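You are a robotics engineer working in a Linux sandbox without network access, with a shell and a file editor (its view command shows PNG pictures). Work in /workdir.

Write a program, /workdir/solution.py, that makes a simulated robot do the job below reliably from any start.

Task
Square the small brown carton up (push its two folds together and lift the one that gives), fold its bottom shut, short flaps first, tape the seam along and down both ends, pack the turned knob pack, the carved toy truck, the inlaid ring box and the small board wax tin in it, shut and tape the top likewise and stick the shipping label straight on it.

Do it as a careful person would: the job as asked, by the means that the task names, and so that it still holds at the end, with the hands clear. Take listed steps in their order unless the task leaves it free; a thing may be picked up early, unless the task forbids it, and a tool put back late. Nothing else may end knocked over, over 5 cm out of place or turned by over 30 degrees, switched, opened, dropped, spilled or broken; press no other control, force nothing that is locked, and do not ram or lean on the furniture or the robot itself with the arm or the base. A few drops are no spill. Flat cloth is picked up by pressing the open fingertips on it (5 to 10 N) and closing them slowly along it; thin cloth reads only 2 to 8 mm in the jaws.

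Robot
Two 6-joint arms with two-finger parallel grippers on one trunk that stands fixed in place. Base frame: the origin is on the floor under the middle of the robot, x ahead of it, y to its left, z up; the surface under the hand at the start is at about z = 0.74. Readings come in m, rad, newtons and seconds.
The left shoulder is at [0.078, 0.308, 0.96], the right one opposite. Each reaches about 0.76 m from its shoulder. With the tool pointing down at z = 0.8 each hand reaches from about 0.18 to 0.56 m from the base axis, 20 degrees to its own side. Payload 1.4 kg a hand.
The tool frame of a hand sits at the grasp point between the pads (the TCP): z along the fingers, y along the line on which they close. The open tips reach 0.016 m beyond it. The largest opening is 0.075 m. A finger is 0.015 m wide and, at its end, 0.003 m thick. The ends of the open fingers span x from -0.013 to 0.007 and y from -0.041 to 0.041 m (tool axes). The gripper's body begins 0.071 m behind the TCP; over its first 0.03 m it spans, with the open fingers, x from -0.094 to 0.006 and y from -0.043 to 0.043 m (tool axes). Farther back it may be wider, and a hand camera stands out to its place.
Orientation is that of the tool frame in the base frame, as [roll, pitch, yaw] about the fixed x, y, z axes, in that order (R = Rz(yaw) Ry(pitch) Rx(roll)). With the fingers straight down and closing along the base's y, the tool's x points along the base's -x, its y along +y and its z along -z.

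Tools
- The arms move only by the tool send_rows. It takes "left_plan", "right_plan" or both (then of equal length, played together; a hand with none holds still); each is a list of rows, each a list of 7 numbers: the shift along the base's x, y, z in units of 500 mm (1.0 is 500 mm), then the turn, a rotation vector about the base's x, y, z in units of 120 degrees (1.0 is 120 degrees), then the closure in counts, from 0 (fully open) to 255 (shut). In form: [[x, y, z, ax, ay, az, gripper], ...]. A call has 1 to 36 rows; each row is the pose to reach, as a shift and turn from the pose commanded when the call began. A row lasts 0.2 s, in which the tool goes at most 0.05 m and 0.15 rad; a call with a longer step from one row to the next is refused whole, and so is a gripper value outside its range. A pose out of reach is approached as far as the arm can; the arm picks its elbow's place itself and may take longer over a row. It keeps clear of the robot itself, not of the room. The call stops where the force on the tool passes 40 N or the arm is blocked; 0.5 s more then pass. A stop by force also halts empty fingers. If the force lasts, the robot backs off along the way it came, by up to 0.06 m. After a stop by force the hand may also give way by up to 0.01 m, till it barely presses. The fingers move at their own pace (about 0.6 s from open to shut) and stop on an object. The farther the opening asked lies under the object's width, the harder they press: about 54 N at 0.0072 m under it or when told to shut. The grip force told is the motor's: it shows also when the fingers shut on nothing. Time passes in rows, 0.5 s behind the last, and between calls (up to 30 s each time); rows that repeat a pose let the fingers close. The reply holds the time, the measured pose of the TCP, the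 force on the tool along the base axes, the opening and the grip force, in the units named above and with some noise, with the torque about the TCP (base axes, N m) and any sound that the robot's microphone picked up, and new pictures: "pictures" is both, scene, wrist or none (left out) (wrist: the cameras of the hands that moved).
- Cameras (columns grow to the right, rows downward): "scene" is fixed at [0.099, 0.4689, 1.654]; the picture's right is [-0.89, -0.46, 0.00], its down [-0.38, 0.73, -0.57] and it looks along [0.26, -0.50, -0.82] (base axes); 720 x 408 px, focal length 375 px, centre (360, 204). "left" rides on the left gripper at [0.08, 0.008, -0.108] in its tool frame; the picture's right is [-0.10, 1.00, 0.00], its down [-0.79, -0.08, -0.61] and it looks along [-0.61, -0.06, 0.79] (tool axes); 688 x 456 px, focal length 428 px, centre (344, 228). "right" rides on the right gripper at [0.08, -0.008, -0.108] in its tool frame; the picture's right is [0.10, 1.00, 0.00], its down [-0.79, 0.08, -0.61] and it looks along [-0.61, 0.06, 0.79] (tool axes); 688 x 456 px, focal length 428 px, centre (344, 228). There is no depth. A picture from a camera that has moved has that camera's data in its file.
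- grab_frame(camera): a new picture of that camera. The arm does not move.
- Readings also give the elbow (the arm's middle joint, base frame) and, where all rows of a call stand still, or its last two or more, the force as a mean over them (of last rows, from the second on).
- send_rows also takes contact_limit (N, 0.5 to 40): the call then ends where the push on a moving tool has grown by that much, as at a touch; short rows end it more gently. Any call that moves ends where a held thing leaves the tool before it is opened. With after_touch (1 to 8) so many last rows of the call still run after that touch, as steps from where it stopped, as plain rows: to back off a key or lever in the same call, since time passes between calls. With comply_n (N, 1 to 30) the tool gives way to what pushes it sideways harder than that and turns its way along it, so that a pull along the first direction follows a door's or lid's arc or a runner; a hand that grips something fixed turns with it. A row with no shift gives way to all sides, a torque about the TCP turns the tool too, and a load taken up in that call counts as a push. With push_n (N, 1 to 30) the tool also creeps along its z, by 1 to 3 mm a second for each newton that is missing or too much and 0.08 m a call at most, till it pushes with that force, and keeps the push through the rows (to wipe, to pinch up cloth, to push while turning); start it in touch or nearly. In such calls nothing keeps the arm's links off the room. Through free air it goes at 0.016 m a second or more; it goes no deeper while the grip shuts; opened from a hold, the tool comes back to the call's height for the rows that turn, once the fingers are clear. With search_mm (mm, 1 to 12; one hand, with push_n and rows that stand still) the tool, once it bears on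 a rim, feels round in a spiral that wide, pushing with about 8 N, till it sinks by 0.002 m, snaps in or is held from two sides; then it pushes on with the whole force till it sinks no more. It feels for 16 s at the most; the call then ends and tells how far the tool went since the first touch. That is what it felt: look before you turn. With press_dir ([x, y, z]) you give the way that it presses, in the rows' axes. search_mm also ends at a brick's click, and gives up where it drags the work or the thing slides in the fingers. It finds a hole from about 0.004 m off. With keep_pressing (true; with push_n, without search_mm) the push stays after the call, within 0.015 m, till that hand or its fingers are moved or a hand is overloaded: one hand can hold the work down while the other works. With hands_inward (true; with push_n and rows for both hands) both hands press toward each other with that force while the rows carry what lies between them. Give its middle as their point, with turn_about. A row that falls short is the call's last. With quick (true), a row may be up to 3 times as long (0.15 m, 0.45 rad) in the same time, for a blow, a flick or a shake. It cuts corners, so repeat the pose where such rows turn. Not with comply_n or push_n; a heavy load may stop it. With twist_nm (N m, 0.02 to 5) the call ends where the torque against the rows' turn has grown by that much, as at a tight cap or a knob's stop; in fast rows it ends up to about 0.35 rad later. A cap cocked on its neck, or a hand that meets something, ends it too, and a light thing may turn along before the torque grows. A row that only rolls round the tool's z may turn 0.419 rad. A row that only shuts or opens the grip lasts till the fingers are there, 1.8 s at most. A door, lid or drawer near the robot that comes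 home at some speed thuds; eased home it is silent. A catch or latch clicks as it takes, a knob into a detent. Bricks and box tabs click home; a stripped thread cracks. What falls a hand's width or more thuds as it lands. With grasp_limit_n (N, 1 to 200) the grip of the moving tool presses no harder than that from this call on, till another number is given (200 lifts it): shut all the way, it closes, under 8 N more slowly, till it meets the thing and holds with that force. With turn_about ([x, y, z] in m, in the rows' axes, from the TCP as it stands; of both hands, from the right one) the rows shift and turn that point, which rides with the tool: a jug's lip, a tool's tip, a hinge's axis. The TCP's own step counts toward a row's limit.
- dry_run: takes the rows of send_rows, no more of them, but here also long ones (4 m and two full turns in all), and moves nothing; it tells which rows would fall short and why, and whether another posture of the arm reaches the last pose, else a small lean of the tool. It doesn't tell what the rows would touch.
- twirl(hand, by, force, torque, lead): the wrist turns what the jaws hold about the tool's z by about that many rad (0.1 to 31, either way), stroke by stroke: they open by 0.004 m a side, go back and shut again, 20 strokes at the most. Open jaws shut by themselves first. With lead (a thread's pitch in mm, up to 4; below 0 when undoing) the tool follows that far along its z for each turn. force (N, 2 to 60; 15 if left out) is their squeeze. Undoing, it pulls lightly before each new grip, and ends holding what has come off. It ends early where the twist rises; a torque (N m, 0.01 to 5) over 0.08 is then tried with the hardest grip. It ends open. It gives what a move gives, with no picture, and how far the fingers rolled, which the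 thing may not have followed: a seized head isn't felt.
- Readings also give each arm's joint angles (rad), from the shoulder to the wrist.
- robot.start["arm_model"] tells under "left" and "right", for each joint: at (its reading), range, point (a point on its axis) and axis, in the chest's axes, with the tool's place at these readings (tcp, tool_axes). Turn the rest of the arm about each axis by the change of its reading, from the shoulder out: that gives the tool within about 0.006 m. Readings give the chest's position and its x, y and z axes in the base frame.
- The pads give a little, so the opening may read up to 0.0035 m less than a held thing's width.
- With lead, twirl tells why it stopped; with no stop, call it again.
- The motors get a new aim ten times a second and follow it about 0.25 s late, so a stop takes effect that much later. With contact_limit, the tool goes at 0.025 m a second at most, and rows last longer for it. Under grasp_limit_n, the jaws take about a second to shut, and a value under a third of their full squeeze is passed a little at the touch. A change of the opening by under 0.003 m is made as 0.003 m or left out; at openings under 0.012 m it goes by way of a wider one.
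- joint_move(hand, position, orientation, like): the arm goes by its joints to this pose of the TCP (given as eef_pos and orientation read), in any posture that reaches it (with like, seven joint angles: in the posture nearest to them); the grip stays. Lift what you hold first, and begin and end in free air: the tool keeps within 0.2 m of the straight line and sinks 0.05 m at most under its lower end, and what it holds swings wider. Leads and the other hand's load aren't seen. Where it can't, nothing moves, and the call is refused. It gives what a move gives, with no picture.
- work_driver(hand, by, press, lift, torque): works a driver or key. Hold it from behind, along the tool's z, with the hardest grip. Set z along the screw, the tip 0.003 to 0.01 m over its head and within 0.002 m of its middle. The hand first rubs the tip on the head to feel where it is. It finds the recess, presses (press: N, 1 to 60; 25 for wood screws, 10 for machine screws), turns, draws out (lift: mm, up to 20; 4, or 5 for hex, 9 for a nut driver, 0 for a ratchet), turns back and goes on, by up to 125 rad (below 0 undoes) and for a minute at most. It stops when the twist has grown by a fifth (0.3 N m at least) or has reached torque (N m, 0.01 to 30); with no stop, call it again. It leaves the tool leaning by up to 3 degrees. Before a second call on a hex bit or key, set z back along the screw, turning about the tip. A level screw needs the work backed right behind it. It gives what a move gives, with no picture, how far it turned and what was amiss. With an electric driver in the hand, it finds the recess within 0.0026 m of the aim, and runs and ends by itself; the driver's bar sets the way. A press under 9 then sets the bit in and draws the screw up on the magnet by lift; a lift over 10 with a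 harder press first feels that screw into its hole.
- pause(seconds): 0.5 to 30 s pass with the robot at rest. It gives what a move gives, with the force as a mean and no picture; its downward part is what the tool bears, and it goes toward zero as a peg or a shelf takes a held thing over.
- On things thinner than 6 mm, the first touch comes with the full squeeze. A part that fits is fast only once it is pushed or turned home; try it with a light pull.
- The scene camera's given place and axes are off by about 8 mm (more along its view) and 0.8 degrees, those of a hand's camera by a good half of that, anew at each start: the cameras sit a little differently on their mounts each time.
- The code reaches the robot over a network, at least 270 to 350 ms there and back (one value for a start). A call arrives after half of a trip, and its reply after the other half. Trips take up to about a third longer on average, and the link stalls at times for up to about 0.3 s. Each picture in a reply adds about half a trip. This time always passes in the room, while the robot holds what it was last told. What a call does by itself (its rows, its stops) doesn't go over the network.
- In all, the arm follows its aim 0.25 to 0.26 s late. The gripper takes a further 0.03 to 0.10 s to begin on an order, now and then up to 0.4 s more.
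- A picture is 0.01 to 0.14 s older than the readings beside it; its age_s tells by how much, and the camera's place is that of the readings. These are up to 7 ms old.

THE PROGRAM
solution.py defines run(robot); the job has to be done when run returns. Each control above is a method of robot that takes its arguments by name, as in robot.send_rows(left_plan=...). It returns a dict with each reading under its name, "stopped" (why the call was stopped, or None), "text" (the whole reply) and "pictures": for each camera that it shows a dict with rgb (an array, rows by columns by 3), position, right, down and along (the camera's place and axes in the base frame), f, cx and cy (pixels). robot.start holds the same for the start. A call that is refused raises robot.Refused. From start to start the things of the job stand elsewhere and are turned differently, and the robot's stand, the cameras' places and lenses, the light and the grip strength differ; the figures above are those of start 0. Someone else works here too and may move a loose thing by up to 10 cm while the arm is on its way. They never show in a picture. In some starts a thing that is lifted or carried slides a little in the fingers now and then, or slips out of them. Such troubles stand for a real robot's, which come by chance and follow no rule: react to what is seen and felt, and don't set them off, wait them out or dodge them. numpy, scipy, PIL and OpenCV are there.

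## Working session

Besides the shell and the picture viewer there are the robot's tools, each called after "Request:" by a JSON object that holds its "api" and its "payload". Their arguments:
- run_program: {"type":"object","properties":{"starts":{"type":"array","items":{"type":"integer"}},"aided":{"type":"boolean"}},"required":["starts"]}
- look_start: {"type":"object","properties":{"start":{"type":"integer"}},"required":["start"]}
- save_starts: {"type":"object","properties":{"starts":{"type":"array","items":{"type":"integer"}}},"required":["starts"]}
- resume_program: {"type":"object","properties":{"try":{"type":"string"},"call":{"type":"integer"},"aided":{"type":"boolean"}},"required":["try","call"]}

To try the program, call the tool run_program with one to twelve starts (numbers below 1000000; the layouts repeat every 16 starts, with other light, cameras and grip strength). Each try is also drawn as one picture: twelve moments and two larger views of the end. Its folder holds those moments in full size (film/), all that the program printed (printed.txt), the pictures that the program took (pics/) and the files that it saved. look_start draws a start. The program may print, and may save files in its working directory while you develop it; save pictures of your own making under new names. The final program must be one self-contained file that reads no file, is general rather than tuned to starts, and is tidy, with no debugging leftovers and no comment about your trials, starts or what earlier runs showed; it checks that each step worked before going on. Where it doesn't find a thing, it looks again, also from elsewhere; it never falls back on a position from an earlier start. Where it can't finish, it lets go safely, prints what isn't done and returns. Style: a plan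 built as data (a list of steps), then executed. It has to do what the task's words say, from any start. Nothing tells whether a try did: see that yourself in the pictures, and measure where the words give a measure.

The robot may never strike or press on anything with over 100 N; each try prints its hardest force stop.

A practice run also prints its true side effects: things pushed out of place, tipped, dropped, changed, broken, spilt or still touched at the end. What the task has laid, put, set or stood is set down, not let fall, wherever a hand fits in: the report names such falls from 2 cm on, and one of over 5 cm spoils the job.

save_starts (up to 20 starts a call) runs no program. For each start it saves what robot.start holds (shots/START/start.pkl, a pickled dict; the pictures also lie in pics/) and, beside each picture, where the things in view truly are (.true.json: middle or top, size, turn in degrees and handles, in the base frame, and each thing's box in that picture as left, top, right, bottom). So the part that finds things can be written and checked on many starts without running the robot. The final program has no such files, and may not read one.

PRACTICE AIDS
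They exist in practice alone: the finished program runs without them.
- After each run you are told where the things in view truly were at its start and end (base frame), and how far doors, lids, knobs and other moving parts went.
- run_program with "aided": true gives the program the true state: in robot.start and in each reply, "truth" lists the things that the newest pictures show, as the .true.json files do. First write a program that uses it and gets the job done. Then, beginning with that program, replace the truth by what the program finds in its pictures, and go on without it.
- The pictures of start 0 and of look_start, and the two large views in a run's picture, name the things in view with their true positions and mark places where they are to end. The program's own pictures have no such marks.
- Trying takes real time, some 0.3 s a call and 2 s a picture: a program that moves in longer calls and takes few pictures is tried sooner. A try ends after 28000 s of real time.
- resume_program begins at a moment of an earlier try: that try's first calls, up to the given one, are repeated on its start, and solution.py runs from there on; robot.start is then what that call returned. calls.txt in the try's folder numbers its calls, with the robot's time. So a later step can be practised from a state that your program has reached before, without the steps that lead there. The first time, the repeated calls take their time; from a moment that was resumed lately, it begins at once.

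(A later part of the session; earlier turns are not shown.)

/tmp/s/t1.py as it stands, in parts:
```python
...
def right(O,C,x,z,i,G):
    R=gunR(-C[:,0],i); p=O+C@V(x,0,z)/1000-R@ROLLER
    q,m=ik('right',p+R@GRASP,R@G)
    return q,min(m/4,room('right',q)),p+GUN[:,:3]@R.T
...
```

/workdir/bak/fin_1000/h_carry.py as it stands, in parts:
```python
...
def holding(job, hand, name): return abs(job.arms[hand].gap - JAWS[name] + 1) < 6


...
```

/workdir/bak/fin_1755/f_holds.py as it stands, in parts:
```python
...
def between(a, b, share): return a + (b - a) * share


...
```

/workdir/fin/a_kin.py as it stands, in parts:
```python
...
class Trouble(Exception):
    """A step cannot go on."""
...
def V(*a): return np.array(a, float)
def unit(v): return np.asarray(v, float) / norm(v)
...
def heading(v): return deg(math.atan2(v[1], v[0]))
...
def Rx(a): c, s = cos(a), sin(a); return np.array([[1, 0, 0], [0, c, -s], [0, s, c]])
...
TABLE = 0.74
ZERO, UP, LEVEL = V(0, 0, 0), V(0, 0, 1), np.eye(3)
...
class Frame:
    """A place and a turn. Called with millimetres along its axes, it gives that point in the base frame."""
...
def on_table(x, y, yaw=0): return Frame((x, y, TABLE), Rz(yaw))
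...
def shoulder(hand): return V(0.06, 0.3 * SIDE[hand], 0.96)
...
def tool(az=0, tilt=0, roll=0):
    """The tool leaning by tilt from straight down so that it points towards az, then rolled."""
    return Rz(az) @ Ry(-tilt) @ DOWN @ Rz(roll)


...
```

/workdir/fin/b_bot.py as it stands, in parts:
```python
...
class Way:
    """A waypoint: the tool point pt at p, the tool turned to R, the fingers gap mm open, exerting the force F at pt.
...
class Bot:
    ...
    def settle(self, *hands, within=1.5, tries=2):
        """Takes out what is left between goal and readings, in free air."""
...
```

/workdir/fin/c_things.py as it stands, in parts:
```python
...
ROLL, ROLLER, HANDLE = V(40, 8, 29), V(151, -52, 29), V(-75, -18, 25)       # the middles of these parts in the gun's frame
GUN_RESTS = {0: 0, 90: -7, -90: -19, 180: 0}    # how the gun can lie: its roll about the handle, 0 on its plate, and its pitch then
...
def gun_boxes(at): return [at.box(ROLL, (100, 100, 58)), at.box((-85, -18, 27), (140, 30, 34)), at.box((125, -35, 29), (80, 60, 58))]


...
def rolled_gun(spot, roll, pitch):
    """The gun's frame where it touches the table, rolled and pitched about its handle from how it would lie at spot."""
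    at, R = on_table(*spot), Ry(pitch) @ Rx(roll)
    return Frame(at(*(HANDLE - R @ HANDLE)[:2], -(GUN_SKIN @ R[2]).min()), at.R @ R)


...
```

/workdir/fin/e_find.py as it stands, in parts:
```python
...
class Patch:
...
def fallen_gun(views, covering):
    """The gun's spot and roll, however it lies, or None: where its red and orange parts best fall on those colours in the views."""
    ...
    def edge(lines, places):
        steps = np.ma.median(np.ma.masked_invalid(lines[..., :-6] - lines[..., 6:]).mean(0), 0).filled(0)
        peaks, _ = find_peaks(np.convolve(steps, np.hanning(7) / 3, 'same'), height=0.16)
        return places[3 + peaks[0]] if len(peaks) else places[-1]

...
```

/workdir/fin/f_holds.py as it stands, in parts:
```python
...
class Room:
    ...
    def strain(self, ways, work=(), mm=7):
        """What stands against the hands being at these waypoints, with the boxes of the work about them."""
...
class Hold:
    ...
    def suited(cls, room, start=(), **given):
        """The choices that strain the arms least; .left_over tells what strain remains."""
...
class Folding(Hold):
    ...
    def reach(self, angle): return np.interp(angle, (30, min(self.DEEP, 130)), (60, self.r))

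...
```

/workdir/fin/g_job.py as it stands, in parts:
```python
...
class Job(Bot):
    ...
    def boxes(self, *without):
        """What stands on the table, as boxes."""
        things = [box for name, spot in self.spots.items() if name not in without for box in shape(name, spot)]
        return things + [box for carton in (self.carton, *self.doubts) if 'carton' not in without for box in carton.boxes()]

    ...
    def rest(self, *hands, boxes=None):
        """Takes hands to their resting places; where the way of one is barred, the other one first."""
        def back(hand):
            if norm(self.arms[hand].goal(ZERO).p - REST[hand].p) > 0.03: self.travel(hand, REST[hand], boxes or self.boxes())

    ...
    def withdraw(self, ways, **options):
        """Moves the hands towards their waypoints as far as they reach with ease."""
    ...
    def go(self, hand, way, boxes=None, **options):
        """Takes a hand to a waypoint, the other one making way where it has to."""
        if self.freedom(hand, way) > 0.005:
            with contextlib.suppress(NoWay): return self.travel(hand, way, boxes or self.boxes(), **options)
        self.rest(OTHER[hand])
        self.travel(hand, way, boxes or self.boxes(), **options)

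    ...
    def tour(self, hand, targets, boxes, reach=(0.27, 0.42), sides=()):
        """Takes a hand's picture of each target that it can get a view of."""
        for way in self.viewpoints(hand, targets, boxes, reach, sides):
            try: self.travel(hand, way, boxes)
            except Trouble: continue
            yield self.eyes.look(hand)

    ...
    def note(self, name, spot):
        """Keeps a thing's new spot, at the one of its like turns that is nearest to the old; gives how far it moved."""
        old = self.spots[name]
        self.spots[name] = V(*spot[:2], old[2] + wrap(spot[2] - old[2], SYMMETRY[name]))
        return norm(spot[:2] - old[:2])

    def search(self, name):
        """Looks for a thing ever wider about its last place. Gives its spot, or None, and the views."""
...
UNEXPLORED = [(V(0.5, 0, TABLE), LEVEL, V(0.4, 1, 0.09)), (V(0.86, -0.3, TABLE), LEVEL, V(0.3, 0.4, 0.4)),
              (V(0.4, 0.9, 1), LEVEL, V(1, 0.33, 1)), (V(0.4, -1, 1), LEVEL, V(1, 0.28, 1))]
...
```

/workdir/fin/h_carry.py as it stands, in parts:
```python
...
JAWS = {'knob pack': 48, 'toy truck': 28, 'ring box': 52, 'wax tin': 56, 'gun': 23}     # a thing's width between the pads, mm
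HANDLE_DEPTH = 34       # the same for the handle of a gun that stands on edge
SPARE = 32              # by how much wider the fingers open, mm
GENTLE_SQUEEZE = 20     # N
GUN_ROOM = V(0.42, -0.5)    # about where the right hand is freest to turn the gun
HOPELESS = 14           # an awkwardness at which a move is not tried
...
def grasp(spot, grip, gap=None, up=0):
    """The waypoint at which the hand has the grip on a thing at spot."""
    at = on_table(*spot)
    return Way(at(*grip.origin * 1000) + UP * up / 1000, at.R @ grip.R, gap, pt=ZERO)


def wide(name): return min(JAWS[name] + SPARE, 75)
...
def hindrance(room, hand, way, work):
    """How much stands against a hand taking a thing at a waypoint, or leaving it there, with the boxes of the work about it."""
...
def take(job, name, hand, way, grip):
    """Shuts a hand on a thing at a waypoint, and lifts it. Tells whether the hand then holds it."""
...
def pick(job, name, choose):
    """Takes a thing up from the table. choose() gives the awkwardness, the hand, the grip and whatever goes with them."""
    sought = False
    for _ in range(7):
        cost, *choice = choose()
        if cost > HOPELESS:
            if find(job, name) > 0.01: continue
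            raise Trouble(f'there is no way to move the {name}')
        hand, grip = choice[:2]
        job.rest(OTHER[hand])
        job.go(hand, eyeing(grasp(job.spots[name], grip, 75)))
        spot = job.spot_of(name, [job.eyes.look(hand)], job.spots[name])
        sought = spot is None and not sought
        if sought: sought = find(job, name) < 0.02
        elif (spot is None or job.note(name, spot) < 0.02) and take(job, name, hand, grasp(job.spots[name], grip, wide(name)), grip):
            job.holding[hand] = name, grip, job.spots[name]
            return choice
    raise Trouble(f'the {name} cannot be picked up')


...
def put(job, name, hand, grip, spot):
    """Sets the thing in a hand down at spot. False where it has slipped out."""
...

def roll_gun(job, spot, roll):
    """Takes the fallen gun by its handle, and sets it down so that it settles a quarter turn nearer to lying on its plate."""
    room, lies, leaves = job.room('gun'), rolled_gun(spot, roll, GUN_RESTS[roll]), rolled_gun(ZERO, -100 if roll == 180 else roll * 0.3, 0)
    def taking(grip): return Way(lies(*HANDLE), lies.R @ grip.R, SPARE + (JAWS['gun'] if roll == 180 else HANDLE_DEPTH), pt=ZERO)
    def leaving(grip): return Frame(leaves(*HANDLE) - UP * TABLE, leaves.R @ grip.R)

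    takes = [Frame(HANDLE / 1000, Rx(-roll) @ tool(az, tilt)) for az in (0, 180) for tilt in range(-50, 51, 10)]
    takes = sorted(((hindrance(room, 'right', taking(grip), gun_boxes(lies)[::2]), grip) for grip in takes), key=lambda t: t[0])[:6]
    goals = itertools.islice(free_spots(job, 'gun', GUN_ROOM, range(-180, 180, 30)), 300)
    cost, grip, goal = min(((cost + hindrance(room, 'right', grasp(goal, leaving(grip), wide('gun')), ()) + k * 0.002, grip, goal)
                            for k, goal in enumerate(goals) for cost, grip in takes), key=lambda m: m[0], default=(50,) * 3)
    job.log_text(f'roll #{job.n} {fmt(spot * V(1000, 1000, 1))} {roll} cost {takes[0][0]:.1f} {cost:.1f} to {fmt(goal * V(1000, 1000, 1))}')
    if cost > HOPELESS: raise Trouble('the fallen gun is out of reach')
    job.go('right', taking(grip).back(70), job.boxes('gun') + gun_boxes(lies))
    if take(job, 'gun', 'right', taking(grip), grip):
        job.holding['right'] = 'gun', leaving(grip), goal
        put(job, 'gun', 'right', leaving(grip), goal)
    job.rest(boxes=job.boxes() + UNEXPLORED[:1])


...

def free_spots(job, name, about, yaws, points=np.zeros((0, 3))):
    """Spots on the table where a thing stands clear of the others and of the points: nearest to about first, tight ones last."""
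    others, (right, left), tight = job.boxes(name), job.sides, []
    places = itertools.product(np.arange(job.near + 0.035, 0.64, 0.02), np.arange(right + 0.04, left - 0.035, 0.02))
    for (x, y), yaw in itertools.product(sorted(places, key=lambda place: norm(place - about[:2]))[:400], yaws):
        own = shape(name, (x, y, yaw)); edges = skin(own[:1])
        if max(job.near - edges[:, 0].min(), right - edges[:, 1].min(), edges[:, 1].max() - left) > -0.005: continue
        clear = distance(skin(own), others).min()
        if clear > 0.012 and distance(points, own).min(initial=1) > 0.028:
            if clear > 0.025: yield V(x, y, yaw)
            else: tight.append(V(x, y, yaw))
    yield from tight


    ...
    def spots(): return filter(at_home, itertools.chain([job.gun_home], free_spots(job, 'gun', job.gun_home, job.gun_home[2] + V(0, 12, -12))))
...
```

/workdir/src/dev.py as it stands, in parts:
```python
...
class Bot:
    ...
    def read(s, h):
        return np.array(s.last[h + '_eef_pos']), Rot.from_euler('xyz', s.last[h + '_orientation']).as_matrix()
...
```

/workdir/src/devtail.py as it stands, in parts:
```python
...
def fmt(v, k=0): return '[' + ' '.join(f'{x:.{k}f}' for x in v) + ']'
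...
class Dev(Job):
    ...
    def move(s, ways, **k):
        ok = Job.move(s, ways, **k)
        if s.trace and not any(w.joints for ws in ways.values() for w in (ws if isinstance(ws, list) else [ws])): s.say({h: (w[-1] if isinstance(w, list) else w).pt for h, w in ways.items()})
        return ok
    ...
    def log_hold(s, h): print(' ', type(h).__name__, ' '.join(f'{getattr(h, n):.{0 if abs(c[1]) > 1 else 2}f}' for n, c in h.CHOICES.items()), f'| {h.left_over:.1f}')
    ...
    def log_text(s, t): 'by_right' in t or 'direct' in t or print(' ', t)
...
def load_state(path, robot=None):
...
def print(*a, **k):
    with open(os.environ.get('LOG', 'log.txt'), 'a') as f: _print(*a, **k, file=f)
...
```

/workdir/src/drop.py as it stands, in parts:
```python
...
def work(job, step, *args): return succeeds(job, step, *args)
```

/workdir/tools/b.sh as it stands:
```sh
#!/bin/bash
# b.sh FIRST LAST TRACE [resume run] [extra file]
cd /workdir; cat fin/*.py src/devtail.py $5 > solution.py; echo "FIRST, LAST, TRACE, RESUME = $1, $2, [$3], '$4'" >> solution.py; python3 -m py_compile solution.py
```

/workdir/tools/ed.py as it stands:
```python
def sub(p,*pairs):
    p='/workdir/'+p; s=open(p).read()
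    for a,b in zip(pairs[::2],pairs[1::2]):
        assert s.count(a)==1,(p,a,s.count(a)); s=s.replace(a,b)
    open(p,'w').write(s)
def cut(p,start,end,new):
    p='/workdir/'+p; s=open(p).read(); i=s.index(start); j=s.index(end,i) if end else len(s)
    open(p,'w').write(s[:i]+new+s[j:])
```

```bash
cd /workdir; grep -n "def tool" -A6 fin/a_kin.py; grep -n "def between" -A3 fin/*.py; grep -n "def on_table" -A3 fin/a_kin.py; grep -n "^class Frame" -A22 fin/a_kin.py; grep -n "TIP *[=,]" fin/a_kin.py | head -3; sed -n 80,105p fin/f_holds.py; grep -n "def drag" -A28 fin/i_carton.py; grep -n "def fallen_gun" -A32 fin/e_find.py; cat fin/z_plan.py
```

```text
118:def tool(az=0, tilt=0, roll=0):
119-    """The tool leaning by tilt from straight down so that it points towards az, then rolled."""
120-    return Rz(az) @ Ry(-tilt) @ DOWN @ Rz(roll)
121-
122-
123-def chain(hand, q):
124-    """The tool's place and turn, and a point on each joint's axis with that axis."""
fin/a_kin.py:38:def between(a, b, share): return a + (b - a) * share
fin/a_kin.py-39-def heading(v): return deg(math.atan2(v[1], v[0]))
fin/a_kin.py-40-def wrap(a, period=360): return (a + period / 2) % period - period / 2
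fin/a_kin.py-41-def Rx(a): c, s = cos(a), sin(a); return np.array([[1, 0, 0], [0, c, -s], [0, s, c]])
64:def on_table(x, y, yaw=0): return Frame((x, y, TABLE), Rz(yaw))
65-def shifted(spot, x=0, y=0, turn=0): return V(*on_table(*spot)(x, y)[:2], spot[2] + turn)
66-
67-
53:class Frame:
54-    """A place and a turn. Called with millimetres along its axes, it gives that point in the base frame."""
55-
56-    def __init__(self, origin, R): self.origin, self.R = V(*origin), R
57-    def __call__(self, x=0, y=0, z=0): return self.origin + self.R @ V(x, y, z) / 1000
58-    def along(self, x=0, y=0, z=0): return self.R @ V(x, y, z)
59-    def local(self, p): return (p - self.origin) @ self.R * 1000
60-    def box(self, middle, size, turn=LEVEL): return self(*middle), self.R @ turn, V(*size) / 2000
61-    def spot(self): return V(*self.origin[:2], heading(self.R[:, 0]))
62-
63-
64-def on_table(x, y, yaw=0): return Frame((x, y, TABLE), Rz(yaw))
65-def shifted(spot, x=0, y=0, turn=0): return V(*on_table(*spot)(x, y)[:2], spot[2] + turn)
66-
67-
68-def corners(boxes):
69-    """The eight corners of each box. A box is its middle, its axes and its half sizes."""
70-    return np.array([c + (SIGNS * h) @ A.T for c, A, h in boxes])
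71-
72-
73-def outside(X, half):
74-    """The signed distance of points from a box about the origin."""
75-    d = np.abs(X) - half
102:TIP = V(-0.002, 0, 0.016)                       # the end of the shut fingers, in the tool frame
    def press(self, hand, share, up=0, effort=0, pull=ZERO, higher=0):
        x, y, tilt, roll = (getattr(self, f'{hand}_{part}') for part in ('x', 'y', 'tilt', 'roll'))
        top = BOARD + WIDTH * sin(self.carton.skew) * min(up / 30, 1) if self.carton.lying else self.carton.rim
        p = on_table(*self.spot(share))(x, y, top + BOARD + up + higher)
        return Way(p, tool(heading(p - shoulder(hand)), tilt, roll), 0, pull - UP * effort * self.PRESS)

    def strains(self, room):
        tips = V((self.left_x, self.left_y), (self.right_x, self.right_y))
        strain = [lack(-outside(tips - V(self.MIDDLE, 0), self.HALF), 0, 5), lack(norm(tips[0] - tips[1]), 150, 15), lack((-self.left_tilt, -self.right_tilt), -28, 2)]
        for share in np.linspace(0, 1, 7)[1:]:
            carton = self.carton.but(spot=self.spot(share))
            strain += [room.keeps(skin(carton.boxes(), 0.04), 15), room.bears(carton.frame(self.MIDDLE), 60)]
        for share, up in ((0, 30), (0, 0), (self.part / 2, 0), (self.part, 0), (self.part, 30)):
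            ways = {hand: self.press(hand, share, up, 1) for hand in HANDS}
            strain += room.strain(ways) + [room.bears([way.p for way in ways.values()], 25)]
        return strain


class Turning(Dragging):
    """The same on the shut upper end of the standing carton."""
    CHOICES = {**Dragging.CHOICES, 'way_x': (0, 0.01), 'way_y': (0, 0.01), 'left_x': (-75, 20), 'left_y': (0, 20), 'right_x': (75, 20), 'right_y': (0, 20)}
    MIDDLE, HALF, PRESS, PULL, LOST = 0, V(90, 45), 4.5, 3.4, V(0.004, 0.004, 7)


class Squaring(Hold):
    """The left fingertip pins the lower layer of the flat carton; the right one lifts the far fold and pushes it over.
67:def fallen_gun(views, covering):
68-    """The gun's spot and roll, however it lies, or None: where its red and orange parts best fall on those colours in the views."""
69-    handle = LOOKS['gun'][1][1]
70-    parts = {'red': np.linspace(handle[:4], handle[4:], 14).reshape(-1, 3) * 0.9 + handle.mean(0) * 0.1,
71-             'orange': np.vstack([disc(r, z, *c[:2])[::k] for r, c, k in ((48, ROLL, 2), (7, ROLLER, 6)) for z in (8, 29, 51)])}
72-    fields = [(v, cloud, np.where(v.hidden | v.cover(*corners(covering)), np.nan, cv2.blur(v.colour(colour).astype('float32'), (3, 3))))
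73-              for v in views for colour, cloud in parts.items()]
74-
75-    def best_near(place, yaw, roll, step):
76-        at = rolled_gun(shifted(V(*place[:2], yaw), *-HANDLE[:2]), roll, GUN_RESTS[roll])
77-        shifts, scores = np.mgrid[-3:4, -3:4, :1].reshape(3, -1).T * step, 0
78-        for view, cloud, field in fields:
79-            X = at.origin + cloud @ at.R.T / 1000
80-            behind_plate = ray_hits(view.p, X - view.p, [at.box((55, -22, 1), (190, 62, 2), Rz(-10))]) & (at.local(view.p)[2] < 0)
81-            seen = view.sample(field, view.px(X + shifts[:, None]))
82-            scores = scores + np.maximum(np.nansum(np.where(behind_plate, 0.3 - 0.6 * seen, seen - 0.55), 1), -3)
83-        return scores.max(), place + shifts[scores.argmax()], yaw, roll
84-
85-    seeds = []
86-    for patch in (patch for view in views for patch in patches(view, 'red', handle, [])):
87-        if all(norm(patch.at - seed) > 0.04 for seed in seeds): seeds.append(patch.at)
88-    fits = [best_near(*lie, 0.012) for lie in itertools.product(seeds, range(0, 360, 10), GUN_RESTS)]
89-    fits = [best_near(place, yaw + turn, roll, 0.003) for _, place, yaw, roll in sorted(fits, key=lambda fit: -fit[0])[:10] for turn in range(-6, 7, 2)]
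90-    if not fits: return None
91-    _, place, yaw, roll = max(fits, key=lambda fit: fit[0])
92-    return shifted(V(*place[:2], yaw), *-HANDLE[:2]), roll
93-
94-
95-def paper(view):
96-    """How white each pixel is; unknown where the robot is seen."""
97-    return np.where(view.hidden, np.nan, np.clip((view.light - 0.45) / 0.35, 0, 1) * np.clip(1.3 - 1.6 * view.brown, 0, 1)).astype('float32')
98-
99-

# ---------------------------------------------------------------- the plan

def sealing(end):
    return [(f'fold the short {end} flaps', fold_short),
            (f'fold the long {end} flaps', fold_long),
            (f'tape the {end}', tape)]


PLAN = [('look the table over', survey),
        ('choose where to work', arrange),
        ('square the carton up', square),
        ('stand it bottom up', stand_up),
        *sealing('bottom'),
        ('lay it on its side', lay_down),
        ('stand it on its bottom', stand_up),
        *[(f'pack the {name}', pack, name) for name in GOODS],
        *sealing('top'),
        ('make way to the label', make_way_to_label),
        ('stick the label on', label),
        ('press the label down', press_label),
        ('put the tape gun back', return_gun),
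        ('take the hands clear', Job.rest)]
TRIES = 5


def let_go(job):
    """Draws both hands back from the work, and sets down what they hold."""
    for hand, arm in job.arms.items():
        arm.relax()
        if 1 < arm.gap < 10: job.move({hand: Way(gap=30)}, hold=2)
    job.withdraw({hand: arm.goal().back(0 if arm.holds() else 25, 45) for hand, arm in job.arms.items()}, step=10)
    for hand in list(job.holding): set_down(job, hand)
    if job.layout: job.rest()


def succeeds(job, step, *args):
    try:
        step(job, *args)
    except (Trouble, job.robot.Refused) as trouble:
        job.trouble = str(trouble)
        job.log_text(f'TROUBLE #{job.n} {step.__name__}: {trouble}')
        return False
    return True


def work(job, step, *args):
    """Does a step of the plan. After trouble it lets go, looks at the carton afresh and tries again."""
    for _ in range(TRIES):
        if not job.doubts and succeeds(job, step, *args): return True
        succeeds(job, let_go)
        if job.layout: succeeds(job, Job.see_carton)
    return False


def run(robot):
    job = Job(robot)
    for k, (what, *step) in enumerate(PLAN):
        if not work(job, *step):
            print(f'Could not {what}: {job.trouble}. Not done:', '; '.join(later for later, *_ in PLAN[k:]))
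            return
    print('The carton is packed, taped and labelled.')
```

```bash
cd /workdir; cp -r fin bak/fin_2150; cat > /tmp/e1.py <<'E'
exec(open('/workdir/tools/ed.py').read())
sub('fin/f_holds.py','''class Squaring(Hold):''','''class Nudging(Hold):
    """The right fingertips go from the point first to the point last with a force, to shift a thing whose boxes are work."""
    CHOICES = dict(az=(0, 25), first_tilt=(40, 15), last_tilt=(30, 15), roll=(0, 40))

    def tips(self, share, effort=0):
        p = between(self.first, self.last, share)
        return Way(p, tool(heading(p - shoulder('right')) + self.az, between(self.first_tilt, self.last_tilt, share), self.roll), 0, self.force * effort)

    def strains(self, room):
        stages = (self.tips(0).back(25, 35), self.work), (self.tips(0, 1), self.work), (self.tips(1, 1), ())
        return [strain for way, work in stages for strain in room.strain({'right': way}, work, 4)]


class Squaring(Hold):''')
cut('fin/h_carry.py','def roll_gun(job','def free_spots(','''def nudge_gun(job, lies, strokes, force):
    """Shifts the gun, whose frame is lies, with the fingertips: by the first of the strokes that does not strain the arm."""
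    holds = [Nudging.suited(job.room('gun'), first=first, last=last, force=force, work=gun_boxes(lies)) for first, last in strokes]
    hold = min(holds, key=lambda hold: max(hold.left_over, 2))
    job.log_hold(hold)
    if hold.left_over > HOPELESS: raise Trouble('the gun is out of reach')
    job.go('right', hold.tips(0).back(25, 35), job.boxes('gun') + gun_boxes(lies)); job.settle('right')
    job.move({'right': [hold.tips(0).back(0, 10), hold.tips(0), hold.tips(0, 1), hold.tips(1, 1)]}, step=5, hold=1)
    job.withdraw({'right': job.right.goal().back(15, 50)})
    job.spots['gun'] = lies.spot() + V(*(hold.last - hold.first)[:2], 0)
    job.rest(boxes=job.boxes() + UNEXPLORED[:1])


def drag_gun(job, roll=0):
    """Presses on the roll or the nose of the gun, which lies flat, and slides it to where there is room. False where it is there."""
    spot = job.spots['gun']
    lies, goal = rolled_gun(spot, roll, 0), next(free_spots(job, 'gun', GUN_ROOM, spot[2:]), spot)
    shift = V(*(goal - spot)[:2], 0)
    if norm(shift) < 0.04: return False
    tops = [V(*lies(x, y)[:2], TABLE + 0.057) for x, y in ((70, -3), (147, -50))]
    nudge_gun(job, lies, [(top, top + shift) for top in tops], 6 * unit(shift) - 10 * UP)
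    return True


def topple_gun(job, roll):
    """Pushes the gun, which stands on edge, over onto its plate."""
    lies = rolled_gun(job.spots['gun'], roll, GUN_RESTS[roll])
    nudge_gun(job, lies, [[lies(*ROLL[:2], z) + UP * 0.032 for z in (76, -14)]], ZERO)


def turn_gun_over(job):
    """Takes the gun, which lies plate up, by its handle and stands it on edge. False where the handle is out of reach."""
    room, lies = job.room('gun'), rolled_gun(job.spots['gun'], 180, 0)
    def taking(grip): return Way(lies(*HANDLE), lies.R @ grip.R, wide('gun'), pt=ZERO)
    def leaving(grip, roll):
        leaves = rolled_gun(ZERO, roll, GUN_RESTS[roll])
        return Frame(leaves(*HANDLE) - UP * TABLE, leaves.R @ grip.R)

    takes = [Frame(HANDLE / 1000, Rx(180) @ tool(az, tilt)) for az in (0, 180) for tilt in range(-50, 51, 10)]
    takes = sorted(((hindrance(room, 'right', taking(grip), gun_boxes(lies)[::2]), grip) for grip in takes), key=lambda t: t[0])[:6]
    goals = itertools.islice(free_spots(job, 'gun', GUN_ROOM, range(-180, 180, 30)), 300 * (takes[0][0] < HOPELESS))
    cost, grip, goal = min(((cost + hindrance(room, 'right', grasp(goal, leaving(grip, -90), wide('gun')), ()) + k * 0.002, grip, goal)
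                            for k, goal in enumerate(goals) for cost, grip in takes), key=lambda m: m[0], default=(50,) * 3)
    job.log_text(f'turn over #{job.n} {fmt(job.spots["gun"] * V(1000, 1000, 1))} cost {takes[0][0]:.1f} {cost:.1f}')
    if cost > HOPELESS - 4: return False
    job.go('right', taking(grip).back(70), job.boxes('gun') + gun_boxes(lies))
    if take(job, 'gun', 'right', taking(grip), grip):
        job.holding['right'] = 'gun', leaving(grip, -90), goal
        put(job, 'gun', 'right', leaving(grip, -90), goal)
    job.rest(boxes=job.boxes() + UNEXPLORED[:1])
    return True


def find(job, name):
    """Looks for a thing that is not where it was, and gives how far it has moved. A gun that has fallen over is righted."""
    old = job.spots[name]
    for _ in range(7):
        spot, views = job.search(name)
        if spot is not None:
            job.note(name, spot)
            return norm(spot[:2] - old[:2])
        lie = name == 'gun' and fallen_gun(views, job.boxes('gun'))
        if not lie: break
        job.spots['gun'] = lie[0]
        views += job.tour('right', [on_table(*lie[0])(x) for x in (-70, -20, 30)], job.boxes() + UNEXPLORED[:1])
        job.spots['gun'], roll = fallen_gun(views, job.boxes('gun'))
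        job.log_text(f'fallen #{job.n} {fmt(job.spots["gun"] * V(1000, 1000, 1))} {roll}')
        if abs(roll) == 90: topple_gun(job, roll)
        elif roll and not turn_gun_over(job) and not drag_gun(job, roll): raise Trouble('the fallen gun is out of reach')
    raise Trouble(f'the {name} is not to be seen')


''')
s=open('fin/h_carry.py').read()
s=s.replace('''    def leaving(grip, roll):
        leaves = rolled_gun(ZERO, roll, GUN_RESTS[roll])
        return Frame(leaves(*HANDLE) - UP * TABLE, leaves.R @ grip.R)
''','''    def leaving(grip): return Frame(leaves(*HANDLE) - UP * TABLE, leaves.R @ grip.R)
''').replace("room, lies = job.room('gun'), rolled_gun(job.spots['gun'], 180, 0)","room, lies, leaves = job.room('gun'), rolled_gun(job.spots['gun'], 180, 0), rolled_gun(ZERO, -100, 0)").replace('leaving(grip, -90)','leaving(grip)')
s=s.replace("HANDLE_DEPTH = 34       # the same for the handle of a gun that stands on edge\n","")
s=s.replace("            if find(job, name) > 0.01: continue\n","            if find(job, name) > 0.01 or name == 'gun' and drag_gun(job) and find(job, name) >= 0: continue\n")
open('fin/h_carry.py','w').write(s)
E
python3 /tmp/e1.py; cat > /tmp/r2.py <<'E'
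exec(open('/workdir/tools/L.py').read())
def nudge_gun(job, lies, strokes, force):
    for first,last in strokes:
        t=time.time();h=Nudging.suited(job.room('gun'), first=first, last=last, force=force, work=gun_boxes(lies))
        s=np.array(h.strains(job.room('gun')));print('   ',first.round(3),last.round(3),h.choices.round(0),round(h.left_over,1),[(k//8,k%8,round(v,1)) for k,v in enumerate(s) if v>1],round(time.time()-t,1))
import time
for r,roll in (('104_start0',-90),('104_start14',-90),('104_start15',-90),('104_start9',-90),('104_start2',180),('104_start8',180),('104_start7',0),('104_start10',0)):
    job=load_state(f'/workdir/runs/{r}/fail.pkl'); print(r, job.spots['gun'].round(3), roll, job.spots.get('leaflet'))
    if abs(roll)==90: topple_gun(job,roll)
    else: print(drag_gun(job,roll))
E
python3 /tmp/r2.py
```

```text
104_start0 [  0.454  -0.616 158.   ] -90 [ 0.72305045 -0.33486681  5.        ]
    [ 0.402 -0.631  0.826] [ 0.436 -0.548  0.826] [ 9. 31. 32. 34.] 0.1 [] 0.2
104_start14 [  0.504  -0.67  124.   ] -90 [ 0.608 -0.18   0.   ]
    [ 0.453 -0.654  0.826] [ 0.528 -0.604  0.826] [13. 43. 30.  5.] 0.0 [] 0.1
104_start15 [  0.609  -0.591 136.   ] -90 [ 0.68  -0.255  0.   ]
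    [ 0.555 -0.586  0.826] [ 0.618 -0.521  0.826] [13. 43. 35.  4.] 0.0 [] 0.1
104_start9 [ 0.402 -0.733 80.   ] -90 [ 0.712 -0.21   0.   ]
    [ 0.377 -0.685  0.826] [ 0.466 -0.701  0.826] [ 0. 40. 30.  0.] 0.0 [] 0.0
104_start2 [  0.492  -0.688 190.   ] 180 [ 0.72522934 -0.24022832 -5.        ]
    [ 0.418 -0.667  0.797] [ 0.338 -0.6    0.797] [34. 20. 18. 42.] 0.4 [] 0.1
    [ 0.35  -0.727  0.797] [ 0.271 -0.659  0.797] [36. 21. 22. 34.] 0.3 [] 0.1
True
104_start8 [  0.7    -0.651 164.   ] 180 [ 0.72174311 -0.31992389  5.        ]
    [ 0.642 -0.6    0.797] [ 0.355 -0.449  0.797] [33. 58. 19. 89.] 2.2 [(1, 1, np.float64(2.2))] 0.1
    [ 0.555 -0.624  0.797] [ 0.268 -0.473  0.797] [50. 58. 27. 52.] 0.3 [] 0.1
True
104_start7 [  0.699  -0.644 158.62 ] 0 [ 0.76 -0.23  0.  ]
    [ 0.635 -0.616  0.797] [ 0.357 -0.508  0.797] [41. 77. 29. 54.] 0.9 [] 0.2
    [ 0.581 -0.544  0.797] [ 0.302 -0.436  0.797] [51. 52. 29. 52.] 0.3 [] 0.1
True
104_start10 [  0.704  -0.594 131.189] 0 [ 0.70384402 -0.21034248 -5.        ]
    [ 0.66  -0.54   0.797] [ 0.381 -0.449  0.797] [36. 60. 26. 84.] 1.7 [(1, 1, np.float64(1.7))] 0.1
    [ 0.645 -0.451  0.797] [ 0.366 -0.36   0.797] [46. 57. 30. 81.] 0.5 [] 0.2
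True
```

```bash
cd /workdir; cat > /tmp/e2.py <<'E'
exec(open('/workdir/tools/ed.py').read())
sub('fin/h_carry.py','''            if find(job, name) > 0.01 or name == 'gun' and drag_gun(job) and find(job, name) >= 0: continue
            raise Trouble(f'there is no way to move the {name}')
''','''            if find(job, name) > 0.01: continue
            if name != 'gun' or not drag_gun(job): raise Trouble(f'there is no way to move the {name}')
            find(job, name)
            continue
''')
E
python3 /tmp/e2.py; sed -i 's/^PLAN = .*/PLAN = [PLAN[0], ("drop", drop_test), ("back", return_gun), ("drop", drop_test), ("back", return_gun)]; TRIES = 1/' src/drop.py; tail -3 src/drop.py; bash tools/b.sh 0 4 "1,2,3,4" "" src/drop.py
```

```text
        job.rest(); job.eyes.look('scene'); print('  after #', job.n, fmt(job.spots['gun'] * V(1000, 1000, 1)), gun_truth(job))
PLAN = [PLAN[0], ("drop", drop_test), ("back", return_gun), ("drop", drop_test), ("back", return_gun)]; TRIES = 1
def work(job, step, *args): return succeeds(job, step, *args)
```

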